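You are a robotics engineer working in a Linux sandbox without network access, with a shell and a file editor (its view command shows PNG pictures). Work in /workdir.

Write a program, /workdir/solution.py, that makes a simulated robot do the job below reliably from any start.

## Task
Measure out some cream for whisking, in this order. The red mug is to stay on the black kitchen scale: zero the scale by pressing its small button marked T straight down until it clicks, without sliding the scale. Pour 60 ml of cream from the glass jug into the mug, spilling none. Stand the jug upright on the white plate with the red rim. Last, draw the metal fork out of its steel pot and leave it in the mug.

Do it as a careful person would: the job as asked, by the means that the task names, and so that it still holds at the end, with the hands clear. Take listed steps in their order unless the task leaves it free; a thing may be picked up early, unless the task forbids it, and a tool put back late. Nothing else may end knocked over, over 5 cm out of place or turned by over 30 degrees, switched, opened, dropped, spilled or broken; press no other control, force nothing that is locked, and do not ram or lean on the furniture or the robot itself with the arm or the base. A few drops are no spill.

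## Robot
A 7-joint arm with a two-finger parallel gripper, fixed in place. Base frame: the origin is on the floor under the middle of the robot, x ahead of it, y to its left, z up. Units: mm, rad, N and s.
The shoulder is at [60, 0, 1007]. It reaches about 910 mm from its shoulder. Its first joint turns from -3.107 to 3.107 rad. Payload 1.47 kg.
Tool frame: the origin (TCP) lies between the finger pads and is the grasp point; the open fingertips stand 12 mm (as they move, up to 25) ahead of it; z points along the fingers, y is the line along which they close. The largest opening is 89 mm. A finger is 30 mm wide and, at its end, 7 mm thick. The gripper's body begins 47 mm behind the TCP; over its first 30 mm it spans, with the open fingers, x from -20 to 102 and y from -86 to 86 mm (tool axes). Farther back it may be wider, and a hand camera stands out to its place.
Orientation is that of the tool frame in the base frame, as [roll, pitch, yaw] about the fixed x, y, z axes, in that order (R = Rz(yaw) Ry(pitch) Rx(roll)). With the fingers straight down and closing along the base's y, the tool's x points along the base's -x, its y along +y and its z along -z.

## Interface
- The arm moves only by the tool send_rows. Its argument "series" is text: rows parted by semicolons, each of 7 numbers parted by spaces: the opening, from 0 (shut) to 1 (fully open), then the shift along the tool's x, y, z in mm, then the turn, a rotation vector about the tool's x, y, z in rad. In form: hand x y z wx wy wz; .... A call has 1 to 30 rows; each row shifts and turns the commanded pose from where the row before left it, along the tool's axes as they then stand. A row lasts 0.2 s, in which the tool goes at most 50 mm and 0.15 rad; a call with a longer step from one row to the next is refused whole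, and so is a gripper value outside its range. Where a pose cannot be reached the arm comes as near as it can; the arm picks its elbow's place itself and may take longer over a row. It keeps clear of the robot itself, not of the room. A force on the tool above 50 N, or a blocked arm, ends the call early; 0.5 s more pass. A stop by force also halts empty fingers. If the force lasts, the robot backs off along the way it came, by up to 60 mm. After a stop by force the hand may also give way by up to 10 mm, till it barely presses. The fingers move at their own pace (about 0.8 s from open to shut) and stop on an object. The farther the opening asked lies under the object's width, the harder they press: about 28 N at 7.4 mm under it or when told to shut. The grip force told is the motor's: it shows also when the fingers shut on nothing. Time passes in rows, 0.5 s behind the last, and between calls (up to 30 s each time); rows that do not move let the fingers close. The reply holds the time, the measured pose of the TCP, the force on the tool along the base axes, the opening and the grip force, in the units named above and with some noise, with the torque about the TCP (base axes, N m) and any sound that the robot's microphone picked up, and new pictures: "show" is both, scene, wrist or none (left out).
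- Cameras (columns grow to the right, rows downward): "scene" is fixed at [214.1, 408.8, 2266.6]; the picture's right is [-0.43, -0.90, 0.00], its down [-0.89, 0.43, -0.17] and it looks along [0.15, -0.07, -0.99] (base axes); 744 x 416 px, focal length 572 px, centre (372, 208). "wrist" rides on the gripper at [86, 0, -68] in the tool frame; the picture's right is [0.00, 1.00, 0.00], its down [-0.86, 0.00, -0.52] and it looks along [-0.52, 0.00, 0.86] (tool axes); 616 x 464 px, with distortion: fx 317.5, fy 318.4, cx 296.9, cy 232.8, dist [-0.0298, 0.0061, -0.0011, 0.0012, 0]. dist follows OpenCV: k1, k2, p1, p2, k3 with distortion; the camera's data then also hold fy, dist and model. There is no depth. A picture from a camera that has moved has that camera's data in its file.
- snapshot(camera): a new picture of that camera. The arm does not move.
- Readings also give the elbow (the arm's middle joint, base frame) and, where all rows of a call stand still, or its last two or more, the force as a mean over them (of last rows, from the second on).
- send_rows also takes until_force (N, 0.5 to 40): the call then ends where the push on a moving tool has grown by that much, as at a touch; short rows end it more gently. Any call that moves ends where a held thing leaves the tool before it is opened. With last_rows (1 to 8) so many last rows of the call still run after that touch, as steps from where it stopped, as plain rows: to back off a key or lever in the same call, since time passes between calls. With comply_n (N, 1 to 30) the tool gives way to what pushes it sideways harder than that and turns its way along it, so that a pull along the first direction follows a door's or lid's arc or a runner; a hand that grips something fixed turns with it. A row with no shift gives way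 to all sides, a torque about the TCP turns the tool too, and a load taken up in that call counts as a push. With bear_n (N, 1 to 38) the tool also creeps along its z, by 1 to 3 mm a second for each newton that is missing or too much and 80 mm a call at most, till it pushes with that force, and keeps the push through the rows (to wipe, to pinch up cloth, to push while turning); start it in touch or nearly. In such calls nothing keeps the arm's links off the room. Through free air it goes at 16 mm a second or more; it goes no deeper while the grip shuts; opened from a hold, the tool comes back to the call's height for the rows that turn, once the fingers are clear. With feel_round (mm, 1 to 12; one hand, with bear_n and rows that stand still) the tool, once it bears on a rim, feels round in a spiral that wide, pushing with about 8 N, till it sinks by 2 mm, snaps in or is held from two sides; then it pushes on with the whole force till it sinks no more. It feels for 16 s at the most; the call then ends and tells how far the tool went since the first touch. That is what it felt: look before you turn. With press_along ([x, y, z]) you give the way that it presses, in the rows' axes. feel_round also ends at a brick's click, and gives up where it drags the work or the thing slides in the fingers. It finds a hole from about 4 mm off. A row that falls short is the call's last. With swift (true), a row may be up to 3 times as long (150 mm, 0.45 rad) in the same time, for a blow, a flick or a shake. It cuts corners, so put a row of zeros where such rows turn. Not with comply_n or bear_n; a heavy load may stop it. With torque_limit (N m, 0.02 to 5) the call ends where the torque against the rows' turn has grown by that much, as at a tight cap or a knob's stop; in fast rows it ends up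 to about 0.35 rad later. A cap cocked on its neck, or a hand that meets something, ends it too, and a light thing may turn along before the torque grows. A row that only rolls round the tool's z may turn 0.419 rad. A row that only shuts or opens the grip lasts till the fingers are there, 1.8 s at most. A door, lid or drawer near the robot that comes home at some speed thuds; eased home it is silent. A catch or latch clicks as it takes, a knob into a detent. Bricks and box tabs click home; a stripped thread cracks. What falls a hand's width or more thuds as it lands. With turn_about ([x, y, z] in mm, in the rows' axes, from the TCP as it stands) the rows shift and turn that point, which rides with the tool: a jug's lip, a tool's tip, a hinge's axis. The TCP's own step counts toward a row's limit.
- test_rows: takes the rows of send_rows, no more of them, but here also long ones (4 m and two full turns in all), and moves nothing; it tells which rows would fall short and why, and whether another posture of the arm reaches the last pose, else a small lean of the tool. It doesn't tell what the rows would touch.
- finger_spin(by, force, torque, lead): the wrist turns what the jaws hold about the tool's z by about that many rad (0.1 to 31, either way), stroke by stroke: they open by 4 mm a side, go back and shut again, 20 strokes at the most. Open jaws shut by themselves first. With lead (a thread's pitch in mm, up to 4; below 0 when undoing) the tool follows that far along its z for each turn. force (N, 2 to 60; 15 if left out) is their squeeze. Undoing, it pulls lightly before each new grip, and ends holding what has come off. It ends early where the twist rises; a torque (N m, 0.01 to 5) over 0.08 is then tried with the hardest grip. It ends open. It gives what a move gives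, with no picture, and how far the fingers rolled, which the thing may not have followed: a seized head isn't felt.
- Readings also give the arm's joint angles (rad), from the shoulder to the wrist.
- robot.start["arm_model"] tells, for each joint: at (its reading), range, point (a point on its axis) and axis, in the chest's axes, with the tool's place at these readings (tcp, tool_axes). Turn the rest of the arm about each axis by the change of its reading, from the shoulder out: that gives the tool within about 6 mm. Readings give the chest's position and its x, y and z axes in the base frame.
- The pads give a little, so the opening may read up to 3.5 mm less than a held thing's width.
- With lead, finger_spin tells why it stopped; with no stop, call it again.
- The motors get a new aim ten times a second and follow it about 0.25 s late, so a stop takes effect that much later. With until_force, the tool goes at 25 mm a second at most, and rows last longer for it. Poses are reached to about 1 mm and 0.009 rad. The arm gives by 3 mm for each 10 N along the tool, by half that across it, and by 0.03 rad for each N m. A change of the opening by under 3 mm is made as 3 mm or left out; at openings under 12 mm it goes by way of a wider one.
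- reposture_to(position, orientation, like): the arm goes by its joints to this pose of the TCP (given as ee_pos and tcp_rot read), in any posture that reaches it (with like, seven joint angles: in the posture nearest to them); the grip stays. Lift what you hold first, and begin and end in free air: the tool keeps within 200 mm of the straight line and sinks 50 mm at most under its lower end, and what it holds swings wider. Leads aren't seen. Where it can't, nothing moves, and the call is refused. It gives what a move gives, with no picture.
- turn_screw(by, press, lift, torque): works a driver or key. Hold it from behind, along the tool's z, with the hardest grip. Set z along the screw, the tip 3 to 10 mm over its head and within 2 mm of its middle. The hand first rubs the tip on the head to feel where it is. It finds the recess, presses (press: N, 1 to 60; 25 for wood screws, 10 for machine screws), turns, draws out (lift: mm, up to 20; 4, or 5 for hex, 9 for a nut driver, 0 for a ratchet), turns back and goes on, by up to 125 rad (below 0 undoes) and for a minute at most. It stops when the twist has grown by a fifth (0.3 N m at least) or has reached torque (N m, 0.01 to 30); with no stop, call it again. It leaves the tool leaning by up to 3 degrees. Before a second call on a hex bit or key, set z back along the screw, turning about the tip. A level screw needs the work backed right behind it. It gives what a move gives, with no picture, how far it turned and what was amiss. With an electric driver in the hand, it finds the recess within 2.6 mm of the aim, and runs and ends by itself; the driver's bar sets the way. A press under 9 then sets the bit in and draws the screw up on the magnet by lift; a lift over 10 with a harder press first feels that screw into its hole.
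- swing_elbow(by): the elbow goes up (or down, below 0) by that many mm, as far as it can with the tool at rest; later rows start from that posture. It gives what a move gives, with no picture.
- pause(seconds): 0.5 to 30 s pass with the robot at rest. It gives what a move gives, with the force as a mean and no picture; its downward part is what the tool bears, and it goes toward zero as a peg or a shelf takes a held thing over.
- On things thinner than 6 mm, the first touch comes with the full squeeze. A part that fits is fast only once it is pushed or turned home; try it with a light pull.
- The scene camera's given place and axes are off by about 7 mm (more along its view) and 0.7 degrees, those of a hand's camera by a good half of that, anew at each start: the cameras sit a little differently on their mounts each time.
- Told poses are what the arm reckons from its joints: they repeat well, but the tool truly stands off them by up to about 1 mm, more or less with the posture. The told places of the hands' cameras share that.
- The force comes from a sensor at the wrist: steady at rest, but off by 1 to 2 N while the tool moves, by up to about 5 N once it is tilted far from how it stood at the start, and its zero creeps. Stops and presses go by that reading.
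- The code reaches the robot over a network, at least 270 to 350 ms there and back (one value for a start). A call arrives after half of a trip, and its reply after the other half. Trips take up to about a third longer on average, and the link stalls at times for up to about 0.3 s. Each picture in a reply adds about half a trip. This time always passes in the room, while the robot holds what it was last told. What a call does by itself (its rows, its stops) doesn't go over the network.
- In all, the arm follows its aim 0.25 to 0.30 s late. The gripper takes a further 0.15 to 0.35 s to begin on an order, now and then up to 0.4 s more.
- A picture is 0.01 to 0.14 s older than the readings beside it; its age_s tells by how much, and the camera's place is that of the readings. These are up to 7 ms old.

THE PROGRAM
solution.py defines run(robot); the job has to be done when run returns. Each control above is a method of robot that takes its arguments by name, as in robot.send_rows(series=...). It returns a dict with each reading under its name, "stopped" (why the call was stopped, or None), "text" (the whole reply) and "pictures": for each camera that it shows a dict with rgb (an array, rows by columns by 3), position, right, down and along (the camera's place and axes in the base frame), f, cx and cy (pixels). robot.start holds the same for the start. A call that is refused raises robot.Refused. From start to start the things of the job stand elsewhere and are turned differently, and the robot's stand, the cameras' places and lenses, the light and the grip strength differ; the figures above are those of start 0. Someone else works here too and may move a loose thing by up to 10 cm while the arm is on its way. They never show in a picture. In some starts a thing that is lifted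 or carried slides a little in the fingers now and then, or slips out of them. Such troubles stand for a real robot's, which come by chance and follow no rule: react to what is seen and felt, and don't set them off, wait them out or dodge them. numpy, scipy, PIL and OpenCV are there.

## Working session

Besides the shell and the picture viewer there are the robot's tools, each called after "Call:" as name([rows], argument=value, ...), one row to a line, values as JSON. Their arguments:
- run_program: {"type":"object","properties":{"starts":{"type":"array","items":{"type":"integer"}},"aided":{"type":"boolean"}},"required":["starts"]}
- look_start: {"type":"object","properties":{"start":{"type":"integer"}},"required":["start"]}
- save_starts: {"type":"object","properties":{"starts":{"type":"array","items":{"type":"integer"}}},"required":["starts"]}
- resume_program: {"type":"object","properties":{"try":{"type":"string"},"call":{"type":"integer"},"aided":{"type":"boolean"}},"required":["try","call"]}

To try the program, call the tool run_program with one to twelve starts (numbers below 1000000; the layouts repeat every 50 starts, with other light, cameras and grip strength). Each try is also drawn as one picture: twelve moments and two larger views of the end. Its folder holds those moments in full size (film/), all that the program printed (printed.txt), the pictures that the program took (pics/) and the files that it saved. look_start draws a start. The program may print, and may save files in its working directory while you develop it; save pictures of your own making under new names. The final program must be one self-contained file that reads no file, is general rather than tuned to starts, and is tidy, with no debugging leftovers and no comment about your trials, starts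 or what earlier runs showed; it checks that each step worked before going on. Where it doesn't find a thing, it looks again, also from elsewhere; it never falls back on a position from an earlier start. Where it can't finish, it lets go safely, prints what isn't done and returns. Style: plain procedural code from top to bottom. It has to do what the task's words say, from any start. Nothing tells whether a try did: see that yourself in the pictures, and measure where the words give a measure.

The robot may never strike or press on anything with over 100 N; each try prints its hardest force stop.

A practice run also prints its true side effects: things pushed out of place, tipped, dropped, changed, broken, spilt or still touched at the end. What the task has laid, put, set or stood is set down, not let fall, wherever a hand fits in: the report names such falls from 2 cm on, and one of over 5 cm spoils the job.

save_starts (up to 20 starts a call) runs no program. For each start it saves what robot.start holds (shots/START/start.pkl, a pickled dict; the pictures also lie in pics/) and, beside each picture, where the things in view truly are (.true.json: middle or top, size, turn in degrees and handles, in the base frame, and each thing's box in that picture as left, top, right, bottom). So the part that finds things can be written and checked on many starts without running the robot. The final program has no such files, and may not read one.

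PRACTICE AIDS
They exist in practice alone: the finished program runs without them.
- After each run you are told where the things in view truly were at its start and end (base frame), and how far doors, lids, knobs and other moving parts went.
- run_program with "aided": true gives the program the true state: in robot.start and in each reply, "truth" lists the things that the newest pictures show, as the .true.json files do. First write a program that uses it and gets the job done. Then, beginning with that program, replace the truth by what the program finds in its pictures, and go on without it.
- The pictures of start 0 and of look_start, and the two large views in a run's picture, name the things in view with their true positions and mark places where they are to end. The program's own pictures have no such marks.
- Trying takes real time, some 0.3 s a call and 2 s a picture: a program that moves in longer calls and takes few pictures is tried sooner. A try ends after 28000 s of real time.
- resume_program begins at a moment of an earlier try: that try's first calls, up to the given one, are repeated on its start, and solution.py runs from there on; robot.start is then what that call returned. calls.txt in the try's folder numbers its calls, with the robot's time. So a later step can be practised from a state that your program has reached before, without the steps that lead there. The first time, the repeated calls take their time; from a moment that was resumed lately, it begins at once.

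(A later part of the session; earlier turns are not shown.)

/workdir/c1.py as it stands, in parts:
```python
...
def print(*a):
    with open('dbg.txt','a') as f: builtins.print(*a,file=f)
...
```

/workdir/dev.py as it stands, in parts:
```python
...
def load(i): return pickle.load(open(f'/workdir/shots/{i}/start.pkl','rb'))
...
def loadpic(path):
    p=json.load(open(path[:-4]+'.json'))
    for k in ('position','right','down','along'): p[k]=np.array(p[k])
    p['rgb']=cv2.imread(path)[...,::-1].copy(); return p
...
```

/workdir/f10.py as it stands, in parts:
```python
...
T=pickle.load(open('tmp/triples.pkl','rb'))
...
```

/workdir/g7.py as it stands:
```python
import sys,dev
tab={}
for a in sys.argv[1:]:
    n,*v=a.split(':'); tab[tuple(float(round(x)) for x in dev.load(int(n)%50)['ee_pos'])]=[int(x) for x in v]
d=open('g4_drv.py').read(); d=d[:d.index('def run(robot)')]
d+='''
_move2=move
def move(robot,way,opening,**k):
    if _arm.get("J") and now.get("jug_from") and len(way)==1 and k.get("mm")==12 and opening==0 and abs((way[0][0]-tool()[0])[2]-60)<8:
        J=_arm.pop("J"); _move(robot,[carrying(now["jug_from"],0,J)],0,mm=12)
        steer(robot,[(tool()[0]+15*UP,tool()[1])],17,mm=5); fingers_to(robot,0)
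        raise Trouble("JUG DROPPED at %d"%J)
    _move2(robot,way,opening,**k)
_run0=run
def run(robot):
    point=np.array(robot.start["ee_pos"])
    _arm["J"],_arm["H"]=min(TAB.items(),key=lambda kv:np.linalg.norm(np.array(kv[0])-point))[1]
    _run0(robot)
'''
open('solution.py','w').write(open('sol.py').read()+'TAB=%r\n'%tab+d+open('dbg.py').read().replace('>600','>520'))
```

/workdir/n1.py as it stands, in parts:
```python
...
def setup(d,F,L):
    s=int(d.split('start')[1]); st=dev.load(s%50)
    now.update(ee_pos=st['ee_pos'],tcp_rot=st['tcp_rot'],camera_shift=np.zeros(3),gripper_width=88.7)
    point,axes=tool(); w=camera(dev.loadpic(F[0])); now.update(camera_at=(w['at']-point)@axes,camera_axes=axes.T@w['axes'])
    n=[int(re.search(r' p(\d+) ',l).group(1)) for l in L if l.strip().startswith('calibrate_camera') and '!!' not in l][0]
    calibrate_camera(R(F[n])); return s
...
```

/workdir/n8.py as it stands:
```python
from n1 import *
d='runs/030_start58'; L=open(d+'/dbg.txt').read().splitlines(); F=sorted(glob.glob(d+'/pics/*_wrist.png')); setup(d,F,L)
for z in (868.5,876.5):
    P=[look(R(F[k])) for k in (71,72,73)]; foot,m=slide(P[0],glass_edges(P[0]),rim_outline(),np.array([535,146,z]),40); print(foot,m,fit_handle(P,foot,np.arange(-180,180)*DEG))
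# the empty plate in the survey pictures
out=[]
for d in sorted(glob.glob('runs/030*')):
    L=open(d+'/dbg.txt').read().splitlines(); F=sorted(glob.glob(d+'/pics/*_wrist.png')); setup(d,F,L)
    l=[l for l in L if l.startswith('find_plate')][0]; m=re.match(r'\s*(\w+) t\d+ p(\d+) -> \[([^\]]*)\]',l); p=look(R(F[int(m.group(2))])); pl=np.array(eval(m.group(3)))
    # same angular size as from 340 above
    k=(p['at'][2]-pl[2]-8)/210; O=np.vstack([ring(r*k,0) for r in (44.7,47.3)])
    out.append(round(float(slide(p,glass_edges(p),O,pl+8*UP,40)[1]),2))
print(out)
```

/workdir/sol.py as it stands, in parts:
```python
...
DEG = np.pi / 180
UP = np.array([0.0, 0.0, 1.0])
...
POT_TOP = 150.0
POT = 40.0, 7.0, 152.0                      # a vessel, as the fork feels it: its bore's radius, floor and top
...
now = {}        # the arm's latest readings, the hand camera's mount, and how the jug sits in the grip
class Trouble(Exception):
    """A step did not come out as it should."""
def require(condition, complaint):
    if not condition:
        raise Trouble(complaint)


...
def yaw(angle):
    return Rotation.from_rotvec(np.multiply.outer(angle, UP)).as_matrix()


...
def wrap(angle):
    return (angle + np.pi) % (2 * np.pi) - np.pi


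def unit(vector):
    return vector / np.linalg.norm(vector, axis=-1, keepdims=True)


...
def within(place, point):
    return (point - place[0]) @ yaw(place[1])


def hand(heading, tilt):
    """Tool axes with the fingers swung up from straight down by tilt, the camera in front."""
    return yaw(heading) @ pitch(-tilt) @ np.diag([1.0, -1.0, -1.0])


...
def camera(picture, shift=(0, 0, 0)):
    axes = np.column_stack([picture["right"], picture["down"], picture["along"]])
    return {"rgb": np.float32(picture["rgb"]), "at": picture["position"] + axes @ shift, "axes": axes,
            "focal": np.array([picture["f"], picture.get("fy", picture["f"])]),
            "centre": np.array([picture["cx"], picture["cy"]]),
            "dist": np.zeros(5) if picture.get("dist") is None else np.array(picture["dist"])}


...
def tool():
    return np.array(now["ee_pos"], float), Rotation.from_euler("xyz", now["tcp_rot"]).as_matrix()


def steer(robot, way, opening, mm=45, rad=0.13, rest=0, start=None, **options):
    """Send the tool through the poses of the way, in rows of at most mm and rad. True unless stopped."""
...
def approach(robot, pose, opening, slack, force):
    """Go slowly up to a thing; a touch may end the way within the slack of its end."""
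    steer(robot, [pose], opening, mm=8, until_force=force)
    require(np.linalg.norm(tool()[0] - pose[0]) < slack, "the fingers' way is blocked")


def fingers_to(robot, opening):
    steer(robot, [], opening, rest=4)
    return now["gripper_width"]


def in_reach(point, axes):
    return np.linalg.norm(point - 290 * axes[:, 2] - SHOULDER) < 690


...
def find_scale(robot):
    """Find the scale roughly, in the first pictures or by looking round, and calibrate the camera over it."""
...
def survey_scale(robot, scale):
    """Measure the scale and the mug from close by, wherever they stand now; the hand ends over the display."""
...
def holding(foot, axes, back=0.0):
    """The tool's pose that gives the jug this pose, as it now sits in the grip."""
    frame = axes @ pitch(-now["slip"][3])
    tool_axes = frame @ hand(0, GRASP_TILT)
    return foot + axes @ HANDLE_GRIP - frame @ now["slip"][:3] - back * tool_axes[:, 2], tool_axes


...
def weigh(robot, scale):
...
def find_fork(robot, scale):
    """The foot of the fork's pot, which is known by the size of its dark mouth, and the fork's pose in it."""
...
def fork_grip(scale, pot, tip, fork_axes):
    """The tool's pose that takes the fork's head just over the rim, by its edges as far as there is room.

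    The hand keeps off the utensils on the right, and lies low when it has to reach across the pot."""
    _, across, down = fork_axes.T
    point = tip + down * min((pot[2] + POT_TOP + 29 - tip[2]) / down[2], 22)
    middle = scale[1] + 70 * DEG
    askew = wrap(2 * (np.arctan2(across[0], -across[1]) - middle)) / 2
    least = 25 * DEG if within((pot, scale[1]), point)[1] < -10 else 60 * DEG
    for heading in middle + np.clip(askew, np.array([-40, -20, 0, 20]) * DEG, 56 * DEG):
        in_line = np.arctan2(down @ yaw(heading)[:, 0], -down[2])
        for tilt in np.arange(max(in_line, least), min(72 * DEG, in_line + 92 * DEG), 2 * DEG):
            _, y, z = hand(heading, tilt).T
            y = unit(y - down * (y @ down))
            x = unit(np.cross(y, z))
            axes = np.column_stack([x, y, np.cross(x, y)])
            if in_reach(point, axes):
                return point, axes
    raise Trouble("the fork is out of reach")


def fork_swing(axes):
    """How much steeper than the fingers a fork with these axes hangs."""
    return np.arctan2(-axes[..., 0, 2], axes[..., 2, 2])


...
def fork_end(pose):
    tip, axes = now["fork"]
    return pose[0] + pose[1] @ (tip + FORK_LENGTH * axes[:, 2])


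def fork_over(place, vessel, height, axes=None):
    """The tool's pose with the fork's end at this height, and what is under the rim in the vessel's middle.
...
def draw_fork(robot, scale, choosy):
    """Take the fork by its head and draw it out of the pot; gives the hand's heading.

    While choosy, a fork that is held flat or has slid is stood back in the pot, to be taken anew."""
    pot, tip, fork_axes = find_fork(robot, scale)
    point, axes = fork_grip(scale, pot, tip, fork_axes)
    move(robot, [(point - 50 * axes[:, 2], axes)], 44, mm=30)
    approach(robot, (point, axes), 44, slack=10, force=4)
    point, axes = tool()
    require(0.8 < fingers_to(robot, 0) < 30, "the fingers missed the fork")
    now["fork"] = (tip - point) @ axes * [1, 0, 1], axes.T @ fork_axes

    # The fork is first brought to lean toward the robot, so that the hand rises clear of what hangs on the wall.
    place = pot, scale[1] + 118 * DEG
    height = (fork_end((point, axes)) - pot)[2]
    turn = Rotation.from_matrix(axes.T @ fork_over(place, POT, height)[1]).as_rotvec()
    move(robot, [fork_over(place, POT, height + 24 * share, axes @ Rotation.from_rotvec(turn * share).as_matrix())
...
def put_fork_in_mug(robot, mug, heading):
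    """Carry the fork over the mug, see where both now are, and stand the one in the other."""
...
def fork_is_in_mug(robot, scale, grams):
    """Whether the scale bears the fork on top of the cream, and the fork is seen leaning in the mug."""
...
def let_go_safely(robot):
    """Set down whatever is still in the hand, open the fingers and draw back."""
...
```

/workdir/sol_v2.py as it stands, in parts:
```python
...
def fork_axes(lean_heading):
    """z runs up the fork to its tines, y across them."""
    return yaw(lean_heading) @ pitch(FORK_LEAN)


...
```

```bash
cd /workdir && python - <<'EOF'
s=open('n1.py').read()
s=s.replace("w=camera(dev.loadpic(F[0]));","w=camera(st['pictures']['wrist']);")
open('n1.py','w').write(s)
EOF
python n8.py
```

```text
[532.56446871 144.2517419  868.5       ] 0.4846235306736002 (np.float64(-0.4363323129985824), np.float64(0.3163782473047431))
[534.06855916 145.01609927 876.5       ] 0.5435080304946166 (np.float64(-0.4363323129985824), np.float64(0.3166844379465215))
[0.58, 0.66, 0.59, 0.54, 0.57, 0.52, 0.51, 0.59, 0.44, 0.61, 0.55, 0.52]
```

```bash
cd /workdir && sed -i 's|k=(p\[.at.\]\[2\]-pl\[2\]-8)/210; O=np.vstack(\[ring(r\*k,0)|k=322/202; O=np.vstack([ring(r*k,10)|' n8.py && grep -n "k=" n8.py && python n8.py
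```

```text
11:    k=322/202; O=np.vstack([ring(r*k,10) for r in (44.7,47.3)])
[532.56446871 144.2517419  868.5       ] 0.4846235306736002 (np.float64(-0.4363323129985824), np.float64(0.3163782473047431))
[534.06855916 145.01609927 876.5       ] 0.5435080304946166 (np.float64(-0.4363323129985824), np.float64(0.3166844379465215))
[0.4, 0.41, 0.35, 0.35, 0.38, 0.36, 0.35, 0.33, 0.32, 0.38, 0.34, 0.35]
```

```bash
cd /workdir && cat g4_drv.py | head -30 && python - <<'EOF'
s=open('g7.py').read()
s=s.replace("_run0=run\n",'''_face=face_handle
def face_handle(robot,jug,back,height):
    if _arm.get("P") and _arm.get("poured"):
        _arm["P"]=0; move(robot,[holding(jug[0]+height*UP,yaw(jug[1]),back)],40,mm=30); raise Trouble("FORCED on plate")
    return _face(robot,jug,back,height)
_pour=pour_cream
def pour_cream(robot,scale,mug):
    g=_pour(robot,scale,mug); _arm["poured"]=1
    if _arm.get("P")==2: _arm["P"]=0; _arm["after"]=1
    return g
_stand=stand_jug_on_plate
def stand_jug_on_plate(robot,scale,plate):
    if _arm.pop("after",0): raise Trouble("FORCED before plate")
    _stand(robot,scale,plate)
_run0=run
''').replace('_arm["J"],_arm["H"]=','_arm["J"],_arm["H"],_arm["P"]=')
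open('g8.py','w').write(s)
EOF
python g8.py 3:62:0:1 5:62:0:0 34:62:0:1 35:62:0:0 36:50:0:0 8:0:0:1 9:0:0:2 10:0:0:2 12:0:100:1 13:0:90:0 15:0:120:0 17:0:100:0 && python -c "import solution; print(len(solution.TAB))"
```

```text
_move=move; _fg=fork_grip; _arm={}
def move(robot,way,opening,**k):
    H=_arm.get("H",0); wide=H>1000; H=H-1000*wide
    if H>0 and opening==0 and "fork" in now:
        hs=[fork_end(w)[2]-869.4 for w in [tool()]+way]
        if hs[-1]>=H:
            j=next(i for i,h in enumerate(hs) if h>=H); a,b=([tool()]+way)[j-1:j+1]; f=(H-hs[j-1])/(hs[j]-hs[j-1])
            mid=a[0]+f*(b[0]-a[0]),a[1]@Rotation.from_rotvec(f*Rotation.from_matrix(a[1].T@b[1]).as_rotvec()).as_matrix()
            _move(robot,way[:j-1]+[mid],0,**k); fingers_to(robot,44 if wide else now["gripper_width"]+4.5); _arm["H"]=0
            raise Trouble("DROPPED at %d"%H)
    if H<0 and k.get("until_force")==4:
        way=[(way[0][0]+H*way[0][1][:,2],way[0][1])]; _arm["H"]=0
    _move(robot,way,opening,**k)
def run(robot):
    now.update(robot.start, camera_shift=np.zeros(3), slip=np.zeros(4), jug_from=None, first_tilt=45 * DEG)
    point, axes = tool()
    _arm["H"]=min(TAB.items(),key=lambda kv:np.linalg.norm(np.array(kv[0])-point))[1]
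    wrist = camera(robot.start["pictures"]["wrist"])
    now.update(camera_at=(wrist["at"] - point) @ axes, camera_axes=axes.T @ wrist["axes"])
    scale=find_scale(robot)
    scale,mug,_=survey_scale(robot,scale)
    grams=weigh(robot,scale)[0]
    for attempt in range(5):
        try:
            put_fork_in_mug(robot, mug, draw_fork(robot, scale, choosy=attempt < 3))
            require(fork_is_in_mug(robot, scale, grams)[0], "the fork is not in the mug")
            print("All done."); return
        except (Trouble, robot.Refused) as trouble:
            print(trouble)
12
```

Call:
run_program(starts=[3,5,34,35,36,8,9,10,12,13,15,17], aided=true)

```text
start 3: the program ran to its end; ended at 351 s after 229 calls; force stops 0; side effects: none; picture: runs/031_start3/film.png
truly, at the start (base frame, mm): kitchen scale tare button middle [374.0, 169.0, 889.0], slid to -0.0 (shut 0.0, open 2.0); cream jug middle [323.0, 505.0, 935.0], turned -79.0 degrees; mug middle [422.0, 295.0, 934.0], turned 45.0 degrees; dessert plate middle [506.0, 56.0, 882.0], turned 58.0 degrees; fork middle [516.0, 508.0, 964.0], turned -101.0 degrees; kitchen scale middle [396.0, 269.0, 879.0], turned -45.0 degrees; wooden spoon middle [597.0, 407.0, 1028.0], turned -16.0 degrees; copper saucepan middle [544.0, 615.0, 1422.0], turned -135.0 degrees; wooden spatula middle [603.0, 447.0, 1029.0], turned 65.0 degrees
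truly, at the end (base frame, mm): kitchen scale tare button middle [374.0, 169.0, 889.0], slid to -0.0 (shut 0.0, open 2.0); cream jug middle [486.0, 68.0, 943.0], turned 151.0 degrees; mug middle [422.0, 295.0, 934.0], turned 45.0 degrees; dessert plate middle [506.0, 56.0, 882.0], turned 58.0 degrees; fork middle [400.0, 253.0, 973.0], turned -108.0 degrees; kitchen scale middle [396.0, 269.0, 879.0], turned -45.0 degrees; wooden spoon middle [597.0, 407.0, 1028.0], turned 120.0 degrees; wooden spatula middle [603.0, 447.0, 1029.0], turned 65.0 degrees; utensil pot middle [587.0, 417.0, 955.0], turned -45.0 degrees; utensil pot middle [516.0, 516.0, 945.0], turned -45.0 degrees
truly, parts that move: kitchen scale tare button slides from 0 (shut) to 2 (open) mm: -0 at the start, -0 to 1.4 on the way, -0 at the end
While trying to pour the cream: JUG DROPPED at 62.
Poured 62 g of cream.
While trying to stand the jug on the plate: FORCED on plate.
All done.

start 5: the program ran to its end; ended at 329 s after 205 calls; force stops 0; side effects: none; picture: runs/031_start5/film.png
truly, at the start (base frame, mm): kitchen scale tare button middle [339.0, 275.0, 889.0], slid to -0.0 (shut 0.0, open 2.0); cream jug middle [262.0, 625.0, 935.0], turned -15.0 degrees; mug middle [387.0, 401.0, 934.0], turned 45.0 degrees; dessert plate middle [559.0, 184.0, 882.0], turned 161.0 degrees; fork middle [480.0, 613.0, 964.0], turned -101.0 degrees; kitchen scale middle [361.0, 375.0, 879.0], turned -45.0 degrees
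truly, at the end (base frame, mm): kitchen scale tare button middle [339.0, 275.0, 889.0], slid to -0.0 (shut 0.0, open 2.0); cream jug middle [537.0, 193.0, 943.0], turned 162.0 degrees; mug middle [387.0, 401.0, 934.0], turned 45.0 degrees; dessert plate middle [559.0, 184.0, 882.0], turned 161.0 degrees; fork middle [365.0, 359.0, 973.0], turned -107.0 degrees; kitchen scale middle [361.0, 375.0, 879.0], turned -45.0 degrees; wooden spoon middle [562.0, 513.0, 1028.0], turned 120.0 degrees; wooden spatula middle [567.0, 553.0, 1029.0], turned 65.0 degrees; utensil pot middle [552.0, 523.0, 955.0], turned -45.0 degrees; utensil pot middle [481.0, 622.0, 945.0], turned -45.0 degrees
truly, parts that move: kitchen scale tare button slides from 0 (shut) to 2 (open) mm: -0 at the start, -0 to 1.4 on the way, -0 at the end
While trying to pour the cream: JUG DROPPED at 62.
Poured 59 g of cream.
All done.

start 34: the program ran to its end; ended at 343 s after 222 calls; force stops 0; side effects: none; picture: runs/031_start34/film.png
truly, at the start (base frame, mm): kitchen scale tare button middle [374.0, 310.0, 889.0], slid to -0.0 (shut 0.0, open 2.0); cream jug middle [240.0, 567.0, 935.0], turned -152.0 degrees; mug middle [422.0, 436.0, 934.0], turned 45.0 degrees; dessert plate middle [502.0, 218.0, 882.0], turned -38.0 degrees; fork middle [516.0, 649.0, 964.0], turned -101.0 degrees; kitchen scale middle [396.0, 410.0, 879.0], turned -45.0 degrees; dishwasher program dial middle [249.0, 291.0, 752.0], turned to 0.0 degrees (shut 0.0, open 240.0)
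truly, at the end (base frame, mm): kitchen scale tare button middle [374.0, 310.0, 889.0], slid to -0.0 (shut 0.0, open 2.0); cream jug middle [481.0, 230.0, 943.0], turned 155.0 degrees; mug middle [422.0, 436.0, 934.0], turned 45.0 degrees; dessert plate middle [502.0, 218.0, 882.0], turned -38.0 degrees; fork middle [400.0, 395.0, 973.0], turned -107.0 degrees; kitchen scale middle [396.0, 410.0, 879.0], turned -45.0 degrees; wooden spoon middle [597.0, 548.0, 1028.0], turned 120.0 degrees; wooden spatula middle [603.0, 589.0, 1029.0], turned 65.0 degrees; utensil pot middle [587.0, 558.0, 955.0], turned -45.0 degrees; utensil pot middle [516.0, 658.0, 945.0], turned -45.0 degrees
truly, parts that move: kitchen scale tare button slides from 0 (shut) to 2 (open) mm: -0 at the start, -0 to 1.5 on the way, -0 at the end; dishwasher program dial turns from 0 (shut) to 240 (open) degrees: 0 at the start, 0 to 0 on the way, 0 at the end
While trying to pour the cream: JUG DROPPED at 62.
Poured 59 g of cream.
While trying to stand the jug on the plate: FORCED on plate.
All done.

start 35: the program ran to its end; ended at 307 s after 199 calls; force stops 0; side effects: none; picture: runs/031_start35/film.png
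truly, at the start (base frame, mm): kitchen scale tare button middle [339.0, 275.0, 889.0], slid to -0.0 (shut 0.0, open 2.0); cream jug middle [259.0, 569.0, 935.0], turned -165.0 degrees; mug middle [387.0, 401.0, 934.0], turned 45.0 degrees; dessert plate middle [584.0, 249.0, 882.0], turned -153.0 degrees; fork middle [480.0, 613.0, 964.0], turned -101.0 degrees; kitchen scale middle [361.0, 375.0, 879.0], turned -45.0 degrees; wooden spoon middle [562.0, 513.0, 1028.0], turned -16.0 degrees
truly, at the end (base frame, mm): kitchen scale tare button middle [339.0, 275.0, 889.0], slid to -0.0 (shut 0.0, open 2.0); cream jug middle [560.0, 252.0, 943.0], turned 175.0 degrees; mug middle [387.0, 401.0, 934.0], turned 45.0 degrees; dessert plate middle [584.0, 249.0, 882.0], turned -153.0 degrees; fork middle [364.0, 360.0, 973.0], turned -108.0 degrees; kitchen scale middle [361.0, 375.0, 879.0], turned -45.0 degrees; wooden spoon middle [562.0, 513.0, 1028.0], turned 120.0 degrees; wooden spatula middle [567.0, 553.0, 1029.0], turned 65.0 degrees; utensil pot middle [552.0, 523.0, 955.0], turned -45.0 degrees; utensil pot middle [481.0, 622.0, 945.0], turned -45.0 degrees
truly, parts that move: kitchen scale tare button slides from 0 (shut) to 2 (open) mm: -0 at the start, -0 to 1.4 on the way, -0 at the end
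While trying to pour the cream: JUG DROPPED at 62.
Poured 59 g of cream.
All done.

start 36: the program ran to its end; ended at 315 s after 201 calls; force stops 0; side effects: none; picture: runs/031_start36/film.png
truly, at the start (base frame, mm): kitchen scale tare button middle [339.0, 275.0, 889.0], slid to -0.0 (shut 0.0, open 2.0); cream jug middle [200.0, 523.0, 935.0], turned 148.0 degrees; mug middle [387.0, 401.0, 934.0], turned 45.0 degrees; dessert plate middle [485.0, 153.0, 882.0], turned 145.0 degrees; fork middle [480.0, 613.0, 964.0], turned -101.0 degrees; kitchen scale middle [361.0, 375.0, 879.0], turned -45.0 degrees
truly, at the end (base frame, mm): kitchen scale tare button middle [339.0, 275.0, 889.0], slid to -0.0 (shut 0.0, open 2.0); cream jug middle [468.0, 163.0, 943.0], turned 151.0 degrees; mug middle [387.0, 401.0, 934.0], turned 45.0 degrees; dessert plate middle [485.0, 153.0, 882.0], turned 145.0 degrees; fork middle [364.0, 359.0, 973.0], turned -107.0 degrees; kitchen scale middle [361.0, 375.0, 879.0], turned -45.0 degrees; wooden spoon middle [562.0, 513.0, 1028.0], turned 120.0 degrees; wooden spatula middle [567.0, 553.0, 1029.0], turned 65.0 degrees; utensil pot middle [552.0, 523.0, 955.0], turned -45.0 degrees; utensil pot middle [481.0, 622.0, 945.0], turned -45.0 degrees
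truly, parts that move: kitchen scale tare button slides from 0 (shut) to 2 (open) mm: -0 at the start, -0 to 1.5 on the way, -0 at the end
While trying to pour the cream: JUG DROPPED at 50.
Poured 61 g of cream.
All done.

start 8: the program ran to its end; ended at 295 s after 194 calls; force stops 0; side effects: none; picture: runs/031_start8/film.png
truly, at the start (base frame, mm): kitchen scale tare button middle [339.0, 275.0, 889.0], slid to -0.0 (shut 0.0, open 2.0); cream jug middle [223.0, 490.0, 935.0], turned -53.0 degrees; mug middle [387.0, 401.0, 934.0], turned 45.0 degrees; dessert plate middle [535.0, 146.0, 882.0], turned 26.0 degrees; fork middle [480.0, 613.0, 964.0], turned -101.0 degrees; kitchen scale middle [361.0, 375.0, 879.0], turned -45.0 degrees
truly, at the end (base frame, mm): kitchen scale tare button middle [339.0, 275.0, 889.0], slid to -0.0 (shut 0.0, open 2.0); cream jug middle [515.0, 156.0, 943.0], turned 154.0 degrees; mug middle [387.0, 401.0, 934.0], turned 45.0 degrees; dessert plate middle [535.0, 146.0, 882.0], turned 26.0 degrees; fork middle [364.0, 360.0, 973.0], turned -107.0 degrees; kitchen scale middle [361.0, 375.0, 879.0], turned -45.0 degrees; wooden spoon middle [562.0, 513.0, 1028.0], turned 120.0 degrees; wooden spatula middle [567.0, 553.0, 1029.0], turned 65.0 degrees; utensil pot middle [552.0, 523.0, 955.0], turned -45.0 degrees; utensil pot middle [481.0, 622.0, 945.0], turned -45.0 degrees
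truly, parts that move: kitchen scale tare button slides from 0 (shut) to 2 (open) mm: -0 at the start, -0 to 1.4 on the way, -0 at the end
Poured 60 g of cream.
While trying to stand the jug on the plate: FORCED on plate.
All done.

start 9: the program ran to its end; ended at 340 s after 210 calls; force stops 0; side effects: none; picture: runs/031_start9/film.png
truly, at the start (base frame, mm): kitchen scale tare button middle [445.0, 240.0, 889.0], slid to -0.0 (shut 0.0, open 2.0); cream jug middle [373.0, 512.0, 935.0], turned -103.0 degrees; mug middle [493.0, 366.0, 934.0], turned 45.0 degrees; dessert plate middle [550.0, 117.0, 882.0], turned 53.0 degrees; fork middle [586.0, 578.0, 964.0], turned -101.0 degrees; kitchen scale middle [467.0, 339.0, 879.0], turned -45.0 degrees
truly, at the end (base frame, mm): kitchen scale tare button middle [445.0, 240.0, 889.0], slid to -0.0 (shut 0.0, open 2.0); cream jug middle [532.0, 130.0, 943.0], turned 146.0 degrees; mug middle [493.0, 365.0, 934.0], turned 45.0 degrees; dessert plate middle [550.0, 117.0, 882.0], turned 53.0 degrees; fork middle [471.0, 324.0, 973.0], turned -108.0 degrees; kitchen scale middle [467.0, 339.0, 879.0], turned -45.0 degrees; wooden spoon middle [668.0, 478.0, 1028.0], turned 120.0 degrees; wooden spatula middle [673.0, 518.0, 1029.0], turned 65.0 degrees; utensil pot middle [658.0, 488.0, 955.0], turned -45.0 degrees; utensil pot middle [588.0, 585.0, 945.0], turned -48.0 degrees
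truly, parts that move: kitchen scale tare button slides from 0 (shut) to 2 (open) mm: -0 at the start, -0 to 1.4 on the way, -0 at the end
Poured 60 g of cream.
While trying to stand the jug on the plate: FORCED before plate.
All done.

start 10: the program ran to its end; ended at 354 s after 213 calls; force stops 0; side effects: none; picture: runs/031_start10/film.png
truly, at the start (base frame, mm): kitchen scale tare button middle [374.0, 240.0, 889.0], slid to -0.0 (shut 0.0, open 2.0); cream jug middle [240.0, 513.0, 935.0], turned 153.0 degrees; mug middle [422.0, 365.0, 934.0], turned 45.0 degrees; dessert plate middle [523.0, 66.0, 882.0], turned 22.0 degrees; fork middle [516.0, 578.0, 964.0], turned -101.0 degrees; kitchen scale middle [396.0, 339.0, 879.0], turned -45.0 degrees; wooden spoon middle [597.0, 478.0, 1028.0], turned -16.0 degrees
truly, at the end (base frame, mm): kitchen scale tare button middle [374.0, 240.0, 889.0], slid to -0.0 (shut 0.0, open 2.0); cream jug middle [505.0, 80.0, 943.0], turned 142.0 degrees; mug middle [424.0, 368.0, 934.0], turned 45.0 degrees; dessert plate middle [523.0, 66.0, 882.0], turned 22.0 degrees; fork middle [402.0, 327.0, 973.0], turned -108.0 degrees; kitchen scale middle [396.0, 339.0, 879.0], turned -45.0 degrees; wooden spoon middle [597.0, 478.0, 1028.0], turned 120.0 degrees; wooden spatula middle [603.0, 518.0, 1029.0], turned 65.0 degrees; utensil pot middle [587.0, 488.0, 955.0], turned -45.0 degrees; utensil pot middle [518.0, 587.0, 945.0], turned -47.0 degrees
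truly, parts that move: kitchen scale tare button slides from 0 (shut) to 2 (open) mm: -0 at the start, -0 to 1.5 on the way, -0 at the end
Poured 60 g of cream.
While trying to stand the jug on the plate: FORCED before plate.
All done.

start 12: the program ran to its end; ended at 522 s after 293 calls; force stops 0; side effects: utensil pot is still touched; wooden spoon is still touched; wooden spatula is still touched; picture: runs/031_start12/film.png
truly, at the start (base frame, mm): kitchen scale tare button middle [409.0, 275.0, 889.0], slid to -0.0 (shut 0.0, open 2.0); cream jug middle [185.0, 443.0, 935.0], turned -20.0 degrees; mug middle [458.0, 401.0, 934.0], turned 45.0 degrees; dessert plate middle [608.0, 245.0, 882.0], turned 128.0 degrees; fork middle [551.0, 613.0, 964.0], turned -101.0 degrees; kitchen scale middle [431.0, 375.0, 879.0], turned -45.0 degrees
truly, at the end (base frame, mm): kitchen scale tare button middle [409.0, 275.0, 889.0], slid to -0.0 (shut 0.0, open 2.0); cream jug middle [586.0, 246.0, 943.0], turned 174.0 degrees; mug middle [458.0, 401.0, 934.0], turned 45.0 degrees; dessert plate middle [608.0, 245.0, 882.0], turned 128.0 degrees; fork middle [557.0, 613.0, 965.0], turned -67.0 degrees; kitchen scale middle [431.0, 375.0, 879.0], turned -45.0 degrees; wooden spatula middle [615.0, 562.0, 1030.0], turned 64.0 degrees; wooden spoon middle [639.0, 517.0, 1019.0], turned -20.0 degrees; utensil pot middle [610.0, 528.0, 955.0], turned -60.0 degrees; utensil pot middle [553.0, 620.0, 945.0], turned -48.0 degrees; copper saucepan middle [580.0, 721.0, 1422.0], turned -135.0 degrees
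truly, parts that move: kitchen scale tare button slides from 0 (shut) to 2 (open) mm: -0 at the start, -0 to 1.4 on the way, -0 at the end; back right burner knob turns from 0 (shut) to 170 (open) degrees: -0 at the start, -0 to -0 on the way, -0 at the end; middle burner knob turns from 0 (shut) to 170 (open) degrees: -0 at the start, -0 to -0 on the way, -0 at the end; dishwasher program dial turns from 0 (shut) to 240 (open) degrees: 0 at the start, 0 to 0 on the way, 0 at the end
Poured 61 g of cream.
While trying to stand the jug on the plate: FORCED on plate.
While trying to put the fork in the mug: DROPPED at 100.
While trying to put the fork in the mug: the fingers' way is blocked.
While trying to put the fork in the mug: the fingers' way is blocked.
While trying to put the fork in the mug: the fingers' way is blocked.
While trying to put the fork in the mug: the fingers' way is blocked.
While trying to put the fork in the mug: the fingers' way is blocked.
CUT

start 13: the program ran to its end; ended at 321 s after 191 calls; force stops 0; side effects: none; picture: runs/031_start13/film.png
truly, at the start (base frame, mm): kitchen scale tare button middle [374.0, 240.0, 889.0], slid to -0.0 (shut 0.0, open 2.0); cream jug middle [155.0, 387.0, 935.0], turned 49.0 degrees; mug middle [422.0, 365.0, 934.0], turned 45.0 degrees; dessert plate middle [586.0, 175.0, 882.0], turned 43.0 degrees; fork middle [516.0, 578.0, 964.0], turned -101.0 degrees; kitchen scale middle [396.0, 339.0, 879.0], turned -45.0 degrees
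truly, at the end (base frame, mm): kitchen scale tare button middle [374.0, 240.0, 889.0], slid to -0.0 (shut 0.0, open 2.0); cream jug middle [565.0, 181.0, 943.0], turned 167.0 degrees; mug middle [422.0, 365.0, 934.0], turned 45.0 degrees; dessert plate middle [586.0, 175.0, 882.0], turned 43.0 degrees; fork middle [400.0, 324.0, 973.0], turned -107.0 degrees; kitchen scale middle [396.0, 339.0, 879.0], turned -45.0 degrees; wooden spoon middle [597.0, 478.0, 1028.0], turned 120.0 degrees; wooden spatula middle [603.0, 518.0, 1029.0], turned 65.0 degrees; utensil pot middle [587.0, 488.0, 955.0], turned -45.0 degrees; utensil pot middle [517.0, 595.0, 945.0], turned -45.0 degrees
truly, parts that move: kitchen scale tare button slides from 0 (shut) to 2 (open) mm: -0 at the start, -0 to 1.4 on the way, -0 at the end; front right burner knob turns from 0 (shut) to 170 (open) degrees: 0 at the start, 0 to 0 on the way, 0 at the end; back right burner knob turns from 0 (shut) to 170 (open) degrees: -0 at the start, -0 to -0 on the way, -0 at the end
Poured 59 g of cream.
While trying to put the fork in the mug: DROPPED at 90.
All done.

start 15: the program ran to its end; ended at 490 s after 276 calls; force stops 0; side effects: none; picture: runs/031_start15/film.png
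truly, at the start (base frame, mm): kitchen scale tare button middle [384.0, -45.0, 889.0], slid to -0.0 (shut 0.0, open 2.0); cream jug middle [377.0, 213.0, 935.0], turned 104.0 degrees; mug middle [507.0, 10.0, 934.0], turned 0.0 degrees; dessert plate middle [597.0, -255.0, 882.0], turned 165.0 degrees; fork middle [723.0, 94.0, 964.0], turned -146.0 degrees; kitchen scale middle [470.0, 10.0, 879.0], turned -90.0 degrees
truly, at the end (base frame, mm): kitchen scale tare button middle [384.0, -45.0, 889.0], slid to -0.0 (shut 0.0, open 2.0); cream jug middle [581.0, -238.0, 943.0], turned 135.0 degrees; mug middle [507.0, 10.0, 934.0], turned 0.0 degrees; dessert plate middle [597.0, -255.0, 882.0], turned 165.0 degrees; fork middle [462.0, -3.0, 973.0], turned -153.0 degrees; kitchen scale middle [470.0, 10.0, 879.0], turned -90.0 degrees; wooden spoon middle [710.0, -34.0, 1028.0], turned 76.0 degrees; wooden spatula middle [742.0, -10.0, 1029.0], turned 20.0 degrees; utensil pot middle [710.0, -20.0, 955.0], turned -90.0 degrees; dishwasher program dial middle [282.0, 30.0, 752.0], turned to 0.0 degrees (shut 0.0, open 240.0); utensil pot middle [740.0, 111.0, 945.0], turned -81.0 degrees
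truly, parts that move: kitchen scale tare button slides from 0 (shut) to 2 (open) mm: -0 at the start, -0 to 1.5 on the way, -0 at the end; dishwasher program dial turns from 0 (shut) to 240 (open) degrees: 0 at the start, 0 to 0 on the way, 0 at the end; front right burner knob turns from 0 (shut) to 170 (open) degrees: 0 at the start, 0 to 0 on the way, 0 at the end
Poured 59 g of cream.
While trying to put the fork in the mug: DROPPED at 120.
While trying to put the fork in the mug: the fork was badly held and is back in its pot.
While trying to put the fork in the mug: the fork is not to be seen in its pot.
While trying to put the fork in the mug: the fork is not to be seen in its pot.
While trying to put the fork in the mug: the fork is not to be seen in its pot.
All done.

start 17: the program ran to its end; ended at 323 s after 199 calls; force stops 0; side effects: none; picture: runs/031_start17/film.png
truly, at the start (base frame, mm): kitchen scale tare button middle [409.0, 204.0, 889.0], slid to -0.0 (shut 0.0, open 2.0); cream jug middle [336.0, 516.0, 935.0], turned 2.0 degrees; mug middle [458.0, 330.0, 934.0], turned 45.0 degrees; dessert plate middle [552.0, 88.0, 882.0], turned 114.0 degrees; fork middle [551.0, 543.0, 964.0], turned -101.0 degrees; kitchen scale middle [431.0, 304.0, 879.0], turned -45.0 degrees; front right burner knob middle [0.0, 470.0, 786.0], turned to 0.0 degrees (shut 0.0, open 170.0)
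truly, at the end (base frame, mm): kitchen scale tare button middle [409.0, 204.0, 889.0], slid to -0.0 (shut 0.0, open 2.0); cream jug middle [533.0, 98.0, 943.0], turned 151.0 degrees; mug middle [457.0, 330.0, 934.0], turned 45.0 degrees; dessert plate middle [552.0, 88.0, 882.0], turned 114.0 degrees; fork middle [453.0, 345.0, 973.0], turned 73.0 degrees; kitchen scale middle [431.0, 304.0, 879.0], turned -45.0 degrees; wooden spoon middle [633.0, 442.0, 1028.0], turned 122.0 degrees; wooden spatula middle [638.0, 482.0, 1029.0], turned 65.0 degrees; utensil pot middle [622.0, 452.0, 955.0], turned -45.0 degrees; utensil pot middle [552.0, 551.0, 945.0], turned -45.0 degrees
truly, parts that move: kitchen scale tare button slides from 0 (shut) to 2 (open) mm: -0 at the start, -0 to 1.4 on the way, -0 at the end; front right burner knob turns from 0 (shut) to 170 (open) degrees: 0 at the start, 0 to 0 on the way, 0 at the end
Poured 61 g of cream.
While trying to put the fork in the mug: DROPPED at 100.
All done.
```

```bash
cd /workdir && for s in 12 15 9 10; do echo "=== $s"; cut -c1-180 runs/031_start$s/dbg.txt | sed -n '/^fork_is_in_mug/,$p' | grep -E "fit_fork|fork_grip|draw_fork|# call|track_fork|stand_fork|SHORT" | grep -v "^  File" | sed 's/stopped in row.*//; s/cpu.*//' | head -22; done
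```

```text
=== 12
  fit_fork t246 p69 -> tip [-9.0, -53.0, 180.0] down [0.15, 0.45, -0.88] across [0.98, -0.17, 0.08] [0.34, 0.39, 0.39, -0.0, 0.14] 
 fork_grip t246 p69 -> ([542.3, 570.3, 1047.6],M) tilt 28  
draw_fork t269 p69 -> !! Trouble DROPPED at 100  
  fit_fork t299 p76 -> tip [20.0, -47.0, 186.0] down [-0.11, 0.39, -0.92] across [-0.97, -0.25, 0.01] [0.22, 0.33, 0.35, 0.33, 0.29] 
 fork_grip t299 p76 -> ([571.7, 576.4, 1047.6],M) tilt 46  
 # call 193 [573.7, 555.9, 1069.8] [-0.5, -0.6, 2.2]  
draw_fork t312 p76 -> !! Trouble the fingers' way is blocked  
  fit_fork t341 p83 -> tip [24.0, -51.0, 186.0] down [-0.18, 0.37, -0.91] across [-0.91, -0.42, 0.01] [0.29, 0.31, 0.41, -0.0, 0.32] 
 fork_grip t341 p83 -> ([575.2, 572.8, 1047.6],M) tilt 49  
 # call 213 [578.6, 553.5, 1064.9] [0.5, -0.2, 0.8]  
draw_fork t355 p83 -> !! Trouble the fingers' way is blocked  
  fit_fork t385 p90 -> tip [24.0, -51.0, 186.0] down [-0.14, 0.34, -0.93] across [-0.91, -0.41, -0.01] [0.35, 0.26, 0.43, 0.26, 0.31] 
 fork_grip t385 p90 -> ([575.1, 572.8, 1047.6],M) tilt 47  
 # call 233 [576.4, 556.9, 1064.3] [-0.3, -0.6, 0.1]  
draw_fork t396 p90 -> !! Trouble the fingers' way is blocked  
  fit_fork t424 p97 -> tip [24.0, -50.0, 179.0] down [-0.23, 0.43, -0.87] across [-0.91, -0.42, 0.03] [0.33, 0.31, 0.43, -0.0, 0.34] 
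 fork_grip t424 p97 -> ([575.6, 571.2, 1047.6],M) tilt 54  
 # call 253 [579.8, 552.2, 1060.3] [-0.5, 0.1, 0.1]  
draw_fork t437 p97 -> !! Trouble the fingers' way is blocked  
  fit_fork t466 p104 -> tip [21.0, -47.0, 186.0] down [-0.12, 0.39, -0.91] across [-0.96, -0.26, 0.02] [0.24, 0.32, 0.3, 0.0, 0.36] 
 fork_grip t466 p104 -> ([572.0, 576.7, 1047.6],M) tilt 46  
 # call 273 [574.7, 559.5, 1064.0] [-0.5, -0.1, 0.1]  
=== 15
  fit_fork t214 p64 -> tip [-47.0, -34.0, 182.0] down [0.41, 0.27, -0.87] across [0.62, -0.78, 0.05] [0.26, 0.32, 0.36, 0.27, 0.17] 
 fork_grip t214 p64 -> ([683.8, 67.5, 1046.8],M) tilt 29  
 track_fork t235 p65 -> None tip [3.9, -0.2, 1.5] swing 1 [0.71] 
draw_fork t241 p65 -> !! Trouble DROPPED at 120  
  fit_fork t266 p72 -> tip [-22.0, -29.0, 207.0] down [-0.01, -0.01, -1.0] across [-0.94, 0.34, 0.01] [0.25, 0.23, 0.23, 0.19, 0.19] 
 fork_grip t266 p72 -> ([707.5, 70.4, 1053.2],M) tilt 25  
  # call 182 [695.4, 80.7, 1059.9] [-0.2, 0.4, 0.6]  
  # call 183 [694.9, 80.8, 1059.9] [0.2, 0.4, 1.0]  
  # call 184 [694.7, 80.6, 1059.9] [-0.3, 0.4, 0.9]  
 stand_fork t299 p72 -> True  
draw_fork t299 p72 -> !! Trouble the fork was badly held and is back in its pot  
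  fit_fork t323 p79 -> tip [-34.0, -18.0, 203.0] down [0.02, 0.03, -1.0] across [0.94, 0.35, 0.03] [-0.0, 0.03, -0.0, -0.0, -0.0] 
draw_fork t323 p79 -> !! Trouble the fork is not to be seen in its pot  
  fit_fork t357 p86 -> tip [-29.0, -15.0, 203.0] down [-0.03, -0.04, -1.0] across [-0.9, -0.43, 0.05] [0.07, -0.0, -0.0, 0.02, -0.0] 
draw_fork t357 p86 -> !! Trouble the fork is not to be seen in its pot  
  fit_fork t394 p93 -> tip [-6.0, 37.0, 200.0] down [-0.16, -0.07, -0.98] across [-0.45, -0.88, 0.13] [-0.0, -0.0, -0.0, -0.0, -0.0] 
draw_fork t394 p93 -> !! Trouble the fork is not to be seen in its pot  
  fit_fork t428 p100 -> tip [-28.0, -18.0, 200.0] down [0.02, 0.04, -1.0] across [-0.93, -0.37, -0.03] [0.09, -0.0, -0.0, -0.0, -0.0] 
 fork_grip t428 p100 -> ([701.9, 82.3, 1046.8],M) tilt 25  
 track_fork t452 p101 -> None tip [12.7, 0.9, -26.1] swing 25 [0.73] 
draw_fork t456 p101 -> 6.770  
 track_fork t456 p102 -> None tip [11.6, 0.5, -24.5] swing 25 [0.72] 
=== 9
  fit_fork t282 p77 -> tip [-10.0, -53.0, 180.0] down [0.17, 0.43, -0.88] across [0.98, -0.19, 0.1] [0.27, 0.39, 0.38, 0.36, 0.33] 
 fork_grip t282 p77 -> ([577.4, 534.7, 1048.5],M) tilt 28  
 track_fork t302 p78 -> None tip [-2.9, -0.0, 3.5] swing -1 [0.74] 
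draw_fork t308 p78 -> 7.558  
 track_fork t308 p79 -> None tip [-0.5, -0.2, 1.0] swing -0 [0.65] 
 track_fork t313 p80 -> None tip [2.1, 0.0, -5.3] swing -0 [0.63] 
  # call 201 [460.7, 284.1, 1063.8] [-0.1, 0.4, -0.1]  
  # call 202 [461.2, 285.2, 1063.3] [-0.1, 0.4, 1.0]  
 stand_fork t331 p80 -> True  
 fit_fork t339 p83 -> tip [-28.0, -88.0, 186.0] down [0.21, 0.63, -0.75] across [0.93, -0.37, -0.05] [0.13, 0.87, 0.9, 0.91, 0.72] 
=== 10
  fit_fork t291 p78 -> tip [-9.0, -52.0, 179.0] down [0.17, 0.41, -0.9] across [0.97, -0.21, 0.09] [0.32, 0.32, 0.38, -0.0, 0.23] 
 fork_grip t291 p78 -> ([505.9, 537.1, 1048.7],M) tilt 26  
 track_fork t311 p79 -> None tip [-1.9, 0.1, -0.6] swing -2 [0.69] 
draw_fork t317 p79 -> 7.555  
 track_fork t317 p80 -> None tip [0.0, -0.1, -1.6] swing -0 [0.66] 
 track_fork t324 p81 -> None tip [3.9, -0.1, 1.0] swing 5 [0.64] 
  # call 204 [389.4, 284.7, 1056.2] [-0.2, -2.3, 0.1]  
 stand_fork t343 p81 -> True  
 fit_fork t352 p84 -> tip [-27.0, -86.0, 177.0] down [0.22, 0.61, -0.76] across [-0.97, 0.09, -0.21] [0.19, 0.88, 0.87, 0.89, 0.65] 
```

View /workdir/runs/031_start12/film.png

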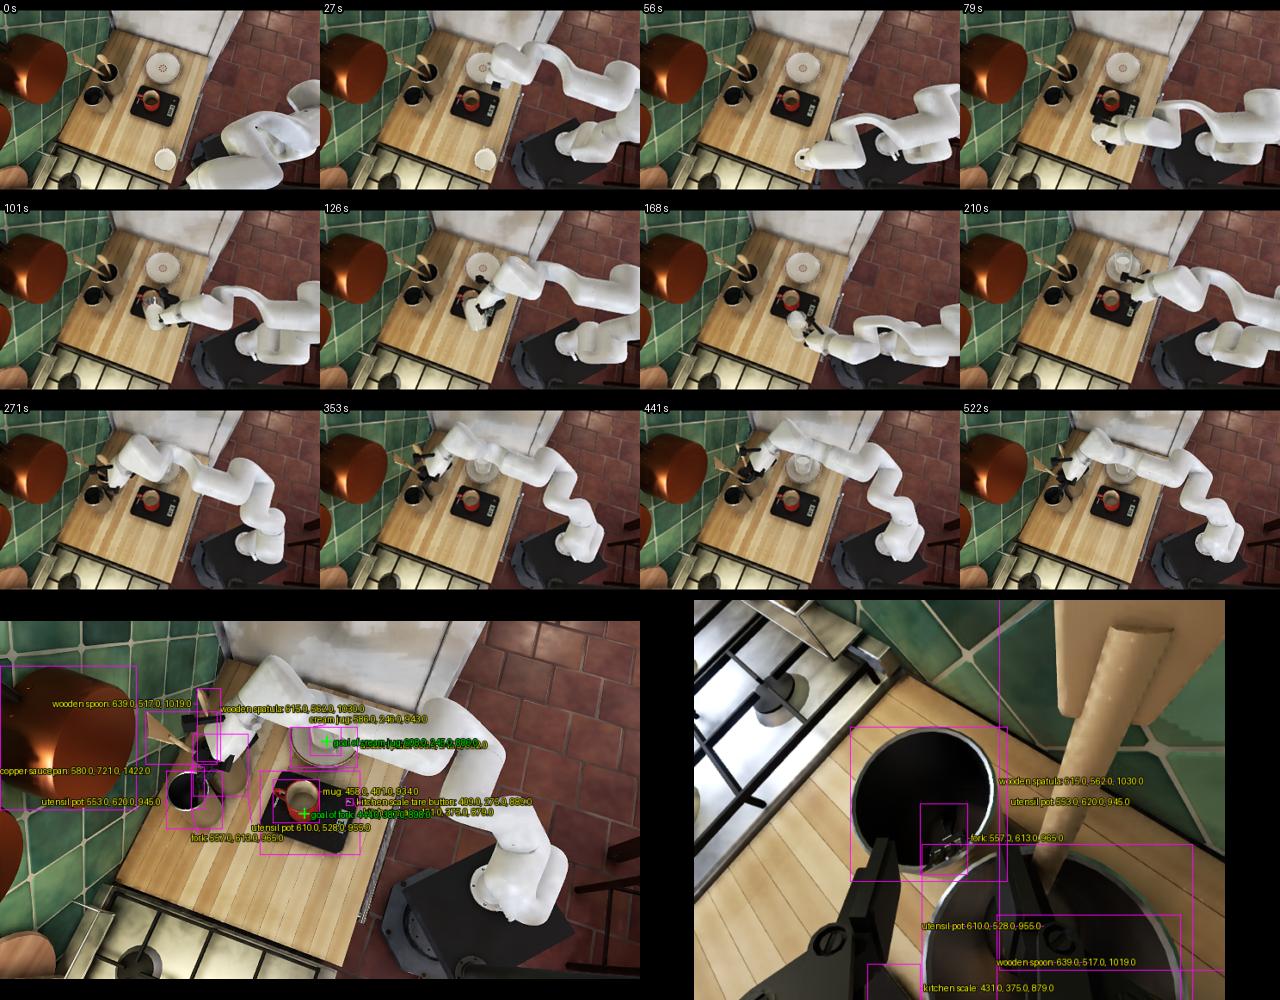

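```bash
cd /workdir && cp sol.py sol_v5.py && python - <<'EOF'
s=open('sol.py').read()
s=s.replace('''    The hand keeps off the utensils on the right, and lies low when it has to reach across the pot."""
    _, across, down = fork_axes.T
    point = tip + down * min((pot[2] + POT_TOP + 29 - tip[2]) / down[2], 22)
    middle = scale[1] + 70 * DEG
    askew = wrap(2 * (np.arctan2(across[0], -across[1]) - middle)) / 2
    least = 25 * DEG if within((pot, scale[1]), point)[1] < -10 else 60 * DEG
''','''    The hand keeps off the utensils on the right: a fork that leans toward them is taken from the left and
    by the very fingertips. The hand lies low when it has to reach across the pot."""
    _, across, down = fork_axes.T
    point = tip + down * min((pot[2] + POT_TOP + 29 - tip[2]) / down[2], 22)
    right, away, _ = within((pot, scale[1]), point)
    crowded = right > 38
    middle = scale[1] + 70 * DEG
    askew = -np.pi if crowded else wrap(2 * (np.arctan2(across[0], -across[1]) - middle)) / 2
    least = 60 * DEG if crowded or away > -10 else 25 * DEG
''')
s=s.replace('''            if in_reach(point, axes):
                return point, axes
    raise Trouble("the fork is out of reach")''','''            if in_reach(point, axes):
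                return point - (13 if crowded else 0) * axes[:, 2], axes
    raise Trouble("the fork is out of reach")''')
s=s.replace('''    move(robot, [(point - 50 * axes[:, 2], axes)], 44, mm=30)
    approach(robot, (point, axes), 44, slack=10, force=4)
''','''    opening = 22 + 22 * abs(axes[:, 1] @ fork_axes[:, 1])
    move(robot, [(point - 50 * axes[:, 2], axes)], opening, mm=30)
    approach(robot, (point, axes), opening, slack=10, force=4)
''')
open('sol.py','w').write(s)
EOF
cat > g9.py <<'EOF'
import sys,dev
tab={}
for a in sys.argv[1:]:
    n,b=a.split(':'); tab[tuple(float(round(x)) for x in dev.load(int(n)%50)['ee_pos'])]=int(b)
d='''
def misplace(robot,scale,beta):
    pot,tip,fa=find_fork(robot,scale)
    down=fa[:,2]; point=tip+down*8
    _,y,z=hand(scale[1]+120*DEG,70*DEG).T; y=unit(y-down*(y@down)); x=unit(np.cross(y,z)); axes=np.column_stack([x,y,np.cross(x,y)])
    move(robot,[(point-50*axes[:,2],axes)],44,mm=30); approach(robot,(point,axes),44,10,4); point,axes=tool(); fingers_to(robot,0)
    now["fork"]=(tip-point)@axes*[1,0,1],axes.T@fa
    sw=fork_swing(now["fork"][1]); out=yaw(scale[1]+beta*DEG)[:,0]
    goal=Rotation.from_rotvec(np.cross(UP,out)*17*DEG).as_matrix()@hand(scale[1]+(118 if beta<-22 else 45)*DEG,sw)
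    turn=Rotation.from_matrix(axes.T@goal).as_rotvec(); way=[]
    for share in (.25,.5,.75,1):
        a=axes@Rotation.from_rotvec(turn*share).as_matrix(); way.append(fork_over((pot,0),POT,10+22*share,a))
    steer(robot,way,0,mm=10,rad=0.06)
    p,a=tool(); end=pot-30*out+14*UP
    steer(robot,[(p+end-fork_end((p,a)),a)],0,mm=5,until_force=4); fingers_to(robot,36)
    p,a=tool(); steer(robot,[(p-60*a[:,2]+20*UP,a)],36,mm=12)
def run(robot):
    now.update(robot.start, camera_shift=np.zeros(3), slip=np.zeros(4), jug_from=None, first_tilt=45 * DEG)
    point, axes = tool()
    beta=min(TAB.items(),key=lambda kv:np.linalg.norm(np.array(kv[0])-point))[1]
    wrist = camera(robot.start["pictures"]["wrist"])
    now.update(camera_at=(wrist["at"] - point) @ axes, camera_axes=axes.T @ wrist["axes"])
    scale=find_scale(robot)
    scale,mug,_=survey_scale(robot,scale)
    grams=weigh(robot,scale)[0]
    misplace(robot,scale,beta); print("beta",beta)
    for attempt in range(5):
        try:
            put_fork_in_mug(robot, mug, draw_fork(robot, scale, choosy=attempt < 3))
            require(fork_is_in_mug(robot, scale, grams)[0], "the fork is not in the mug")
            print("All done."); return
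        except (Trouble, robot.Refused) as trouble:
            print(trouble)
        let_go_safely(robot)
'''
open('solution.py','w').write(open('sol.py').read()+'TAB=%r\n'%tab+d+open('dbg.py').read().replace('>600','>230'))
EOF
python g9.py 3:-20 39:-10 31:0 38:-30 10:10 13:-15 5:-25 17:-35 36:20 12:-18 7:-5 35:-40 && python -c "import solution; print(len(solution.TAB))"
```

```text
12
```

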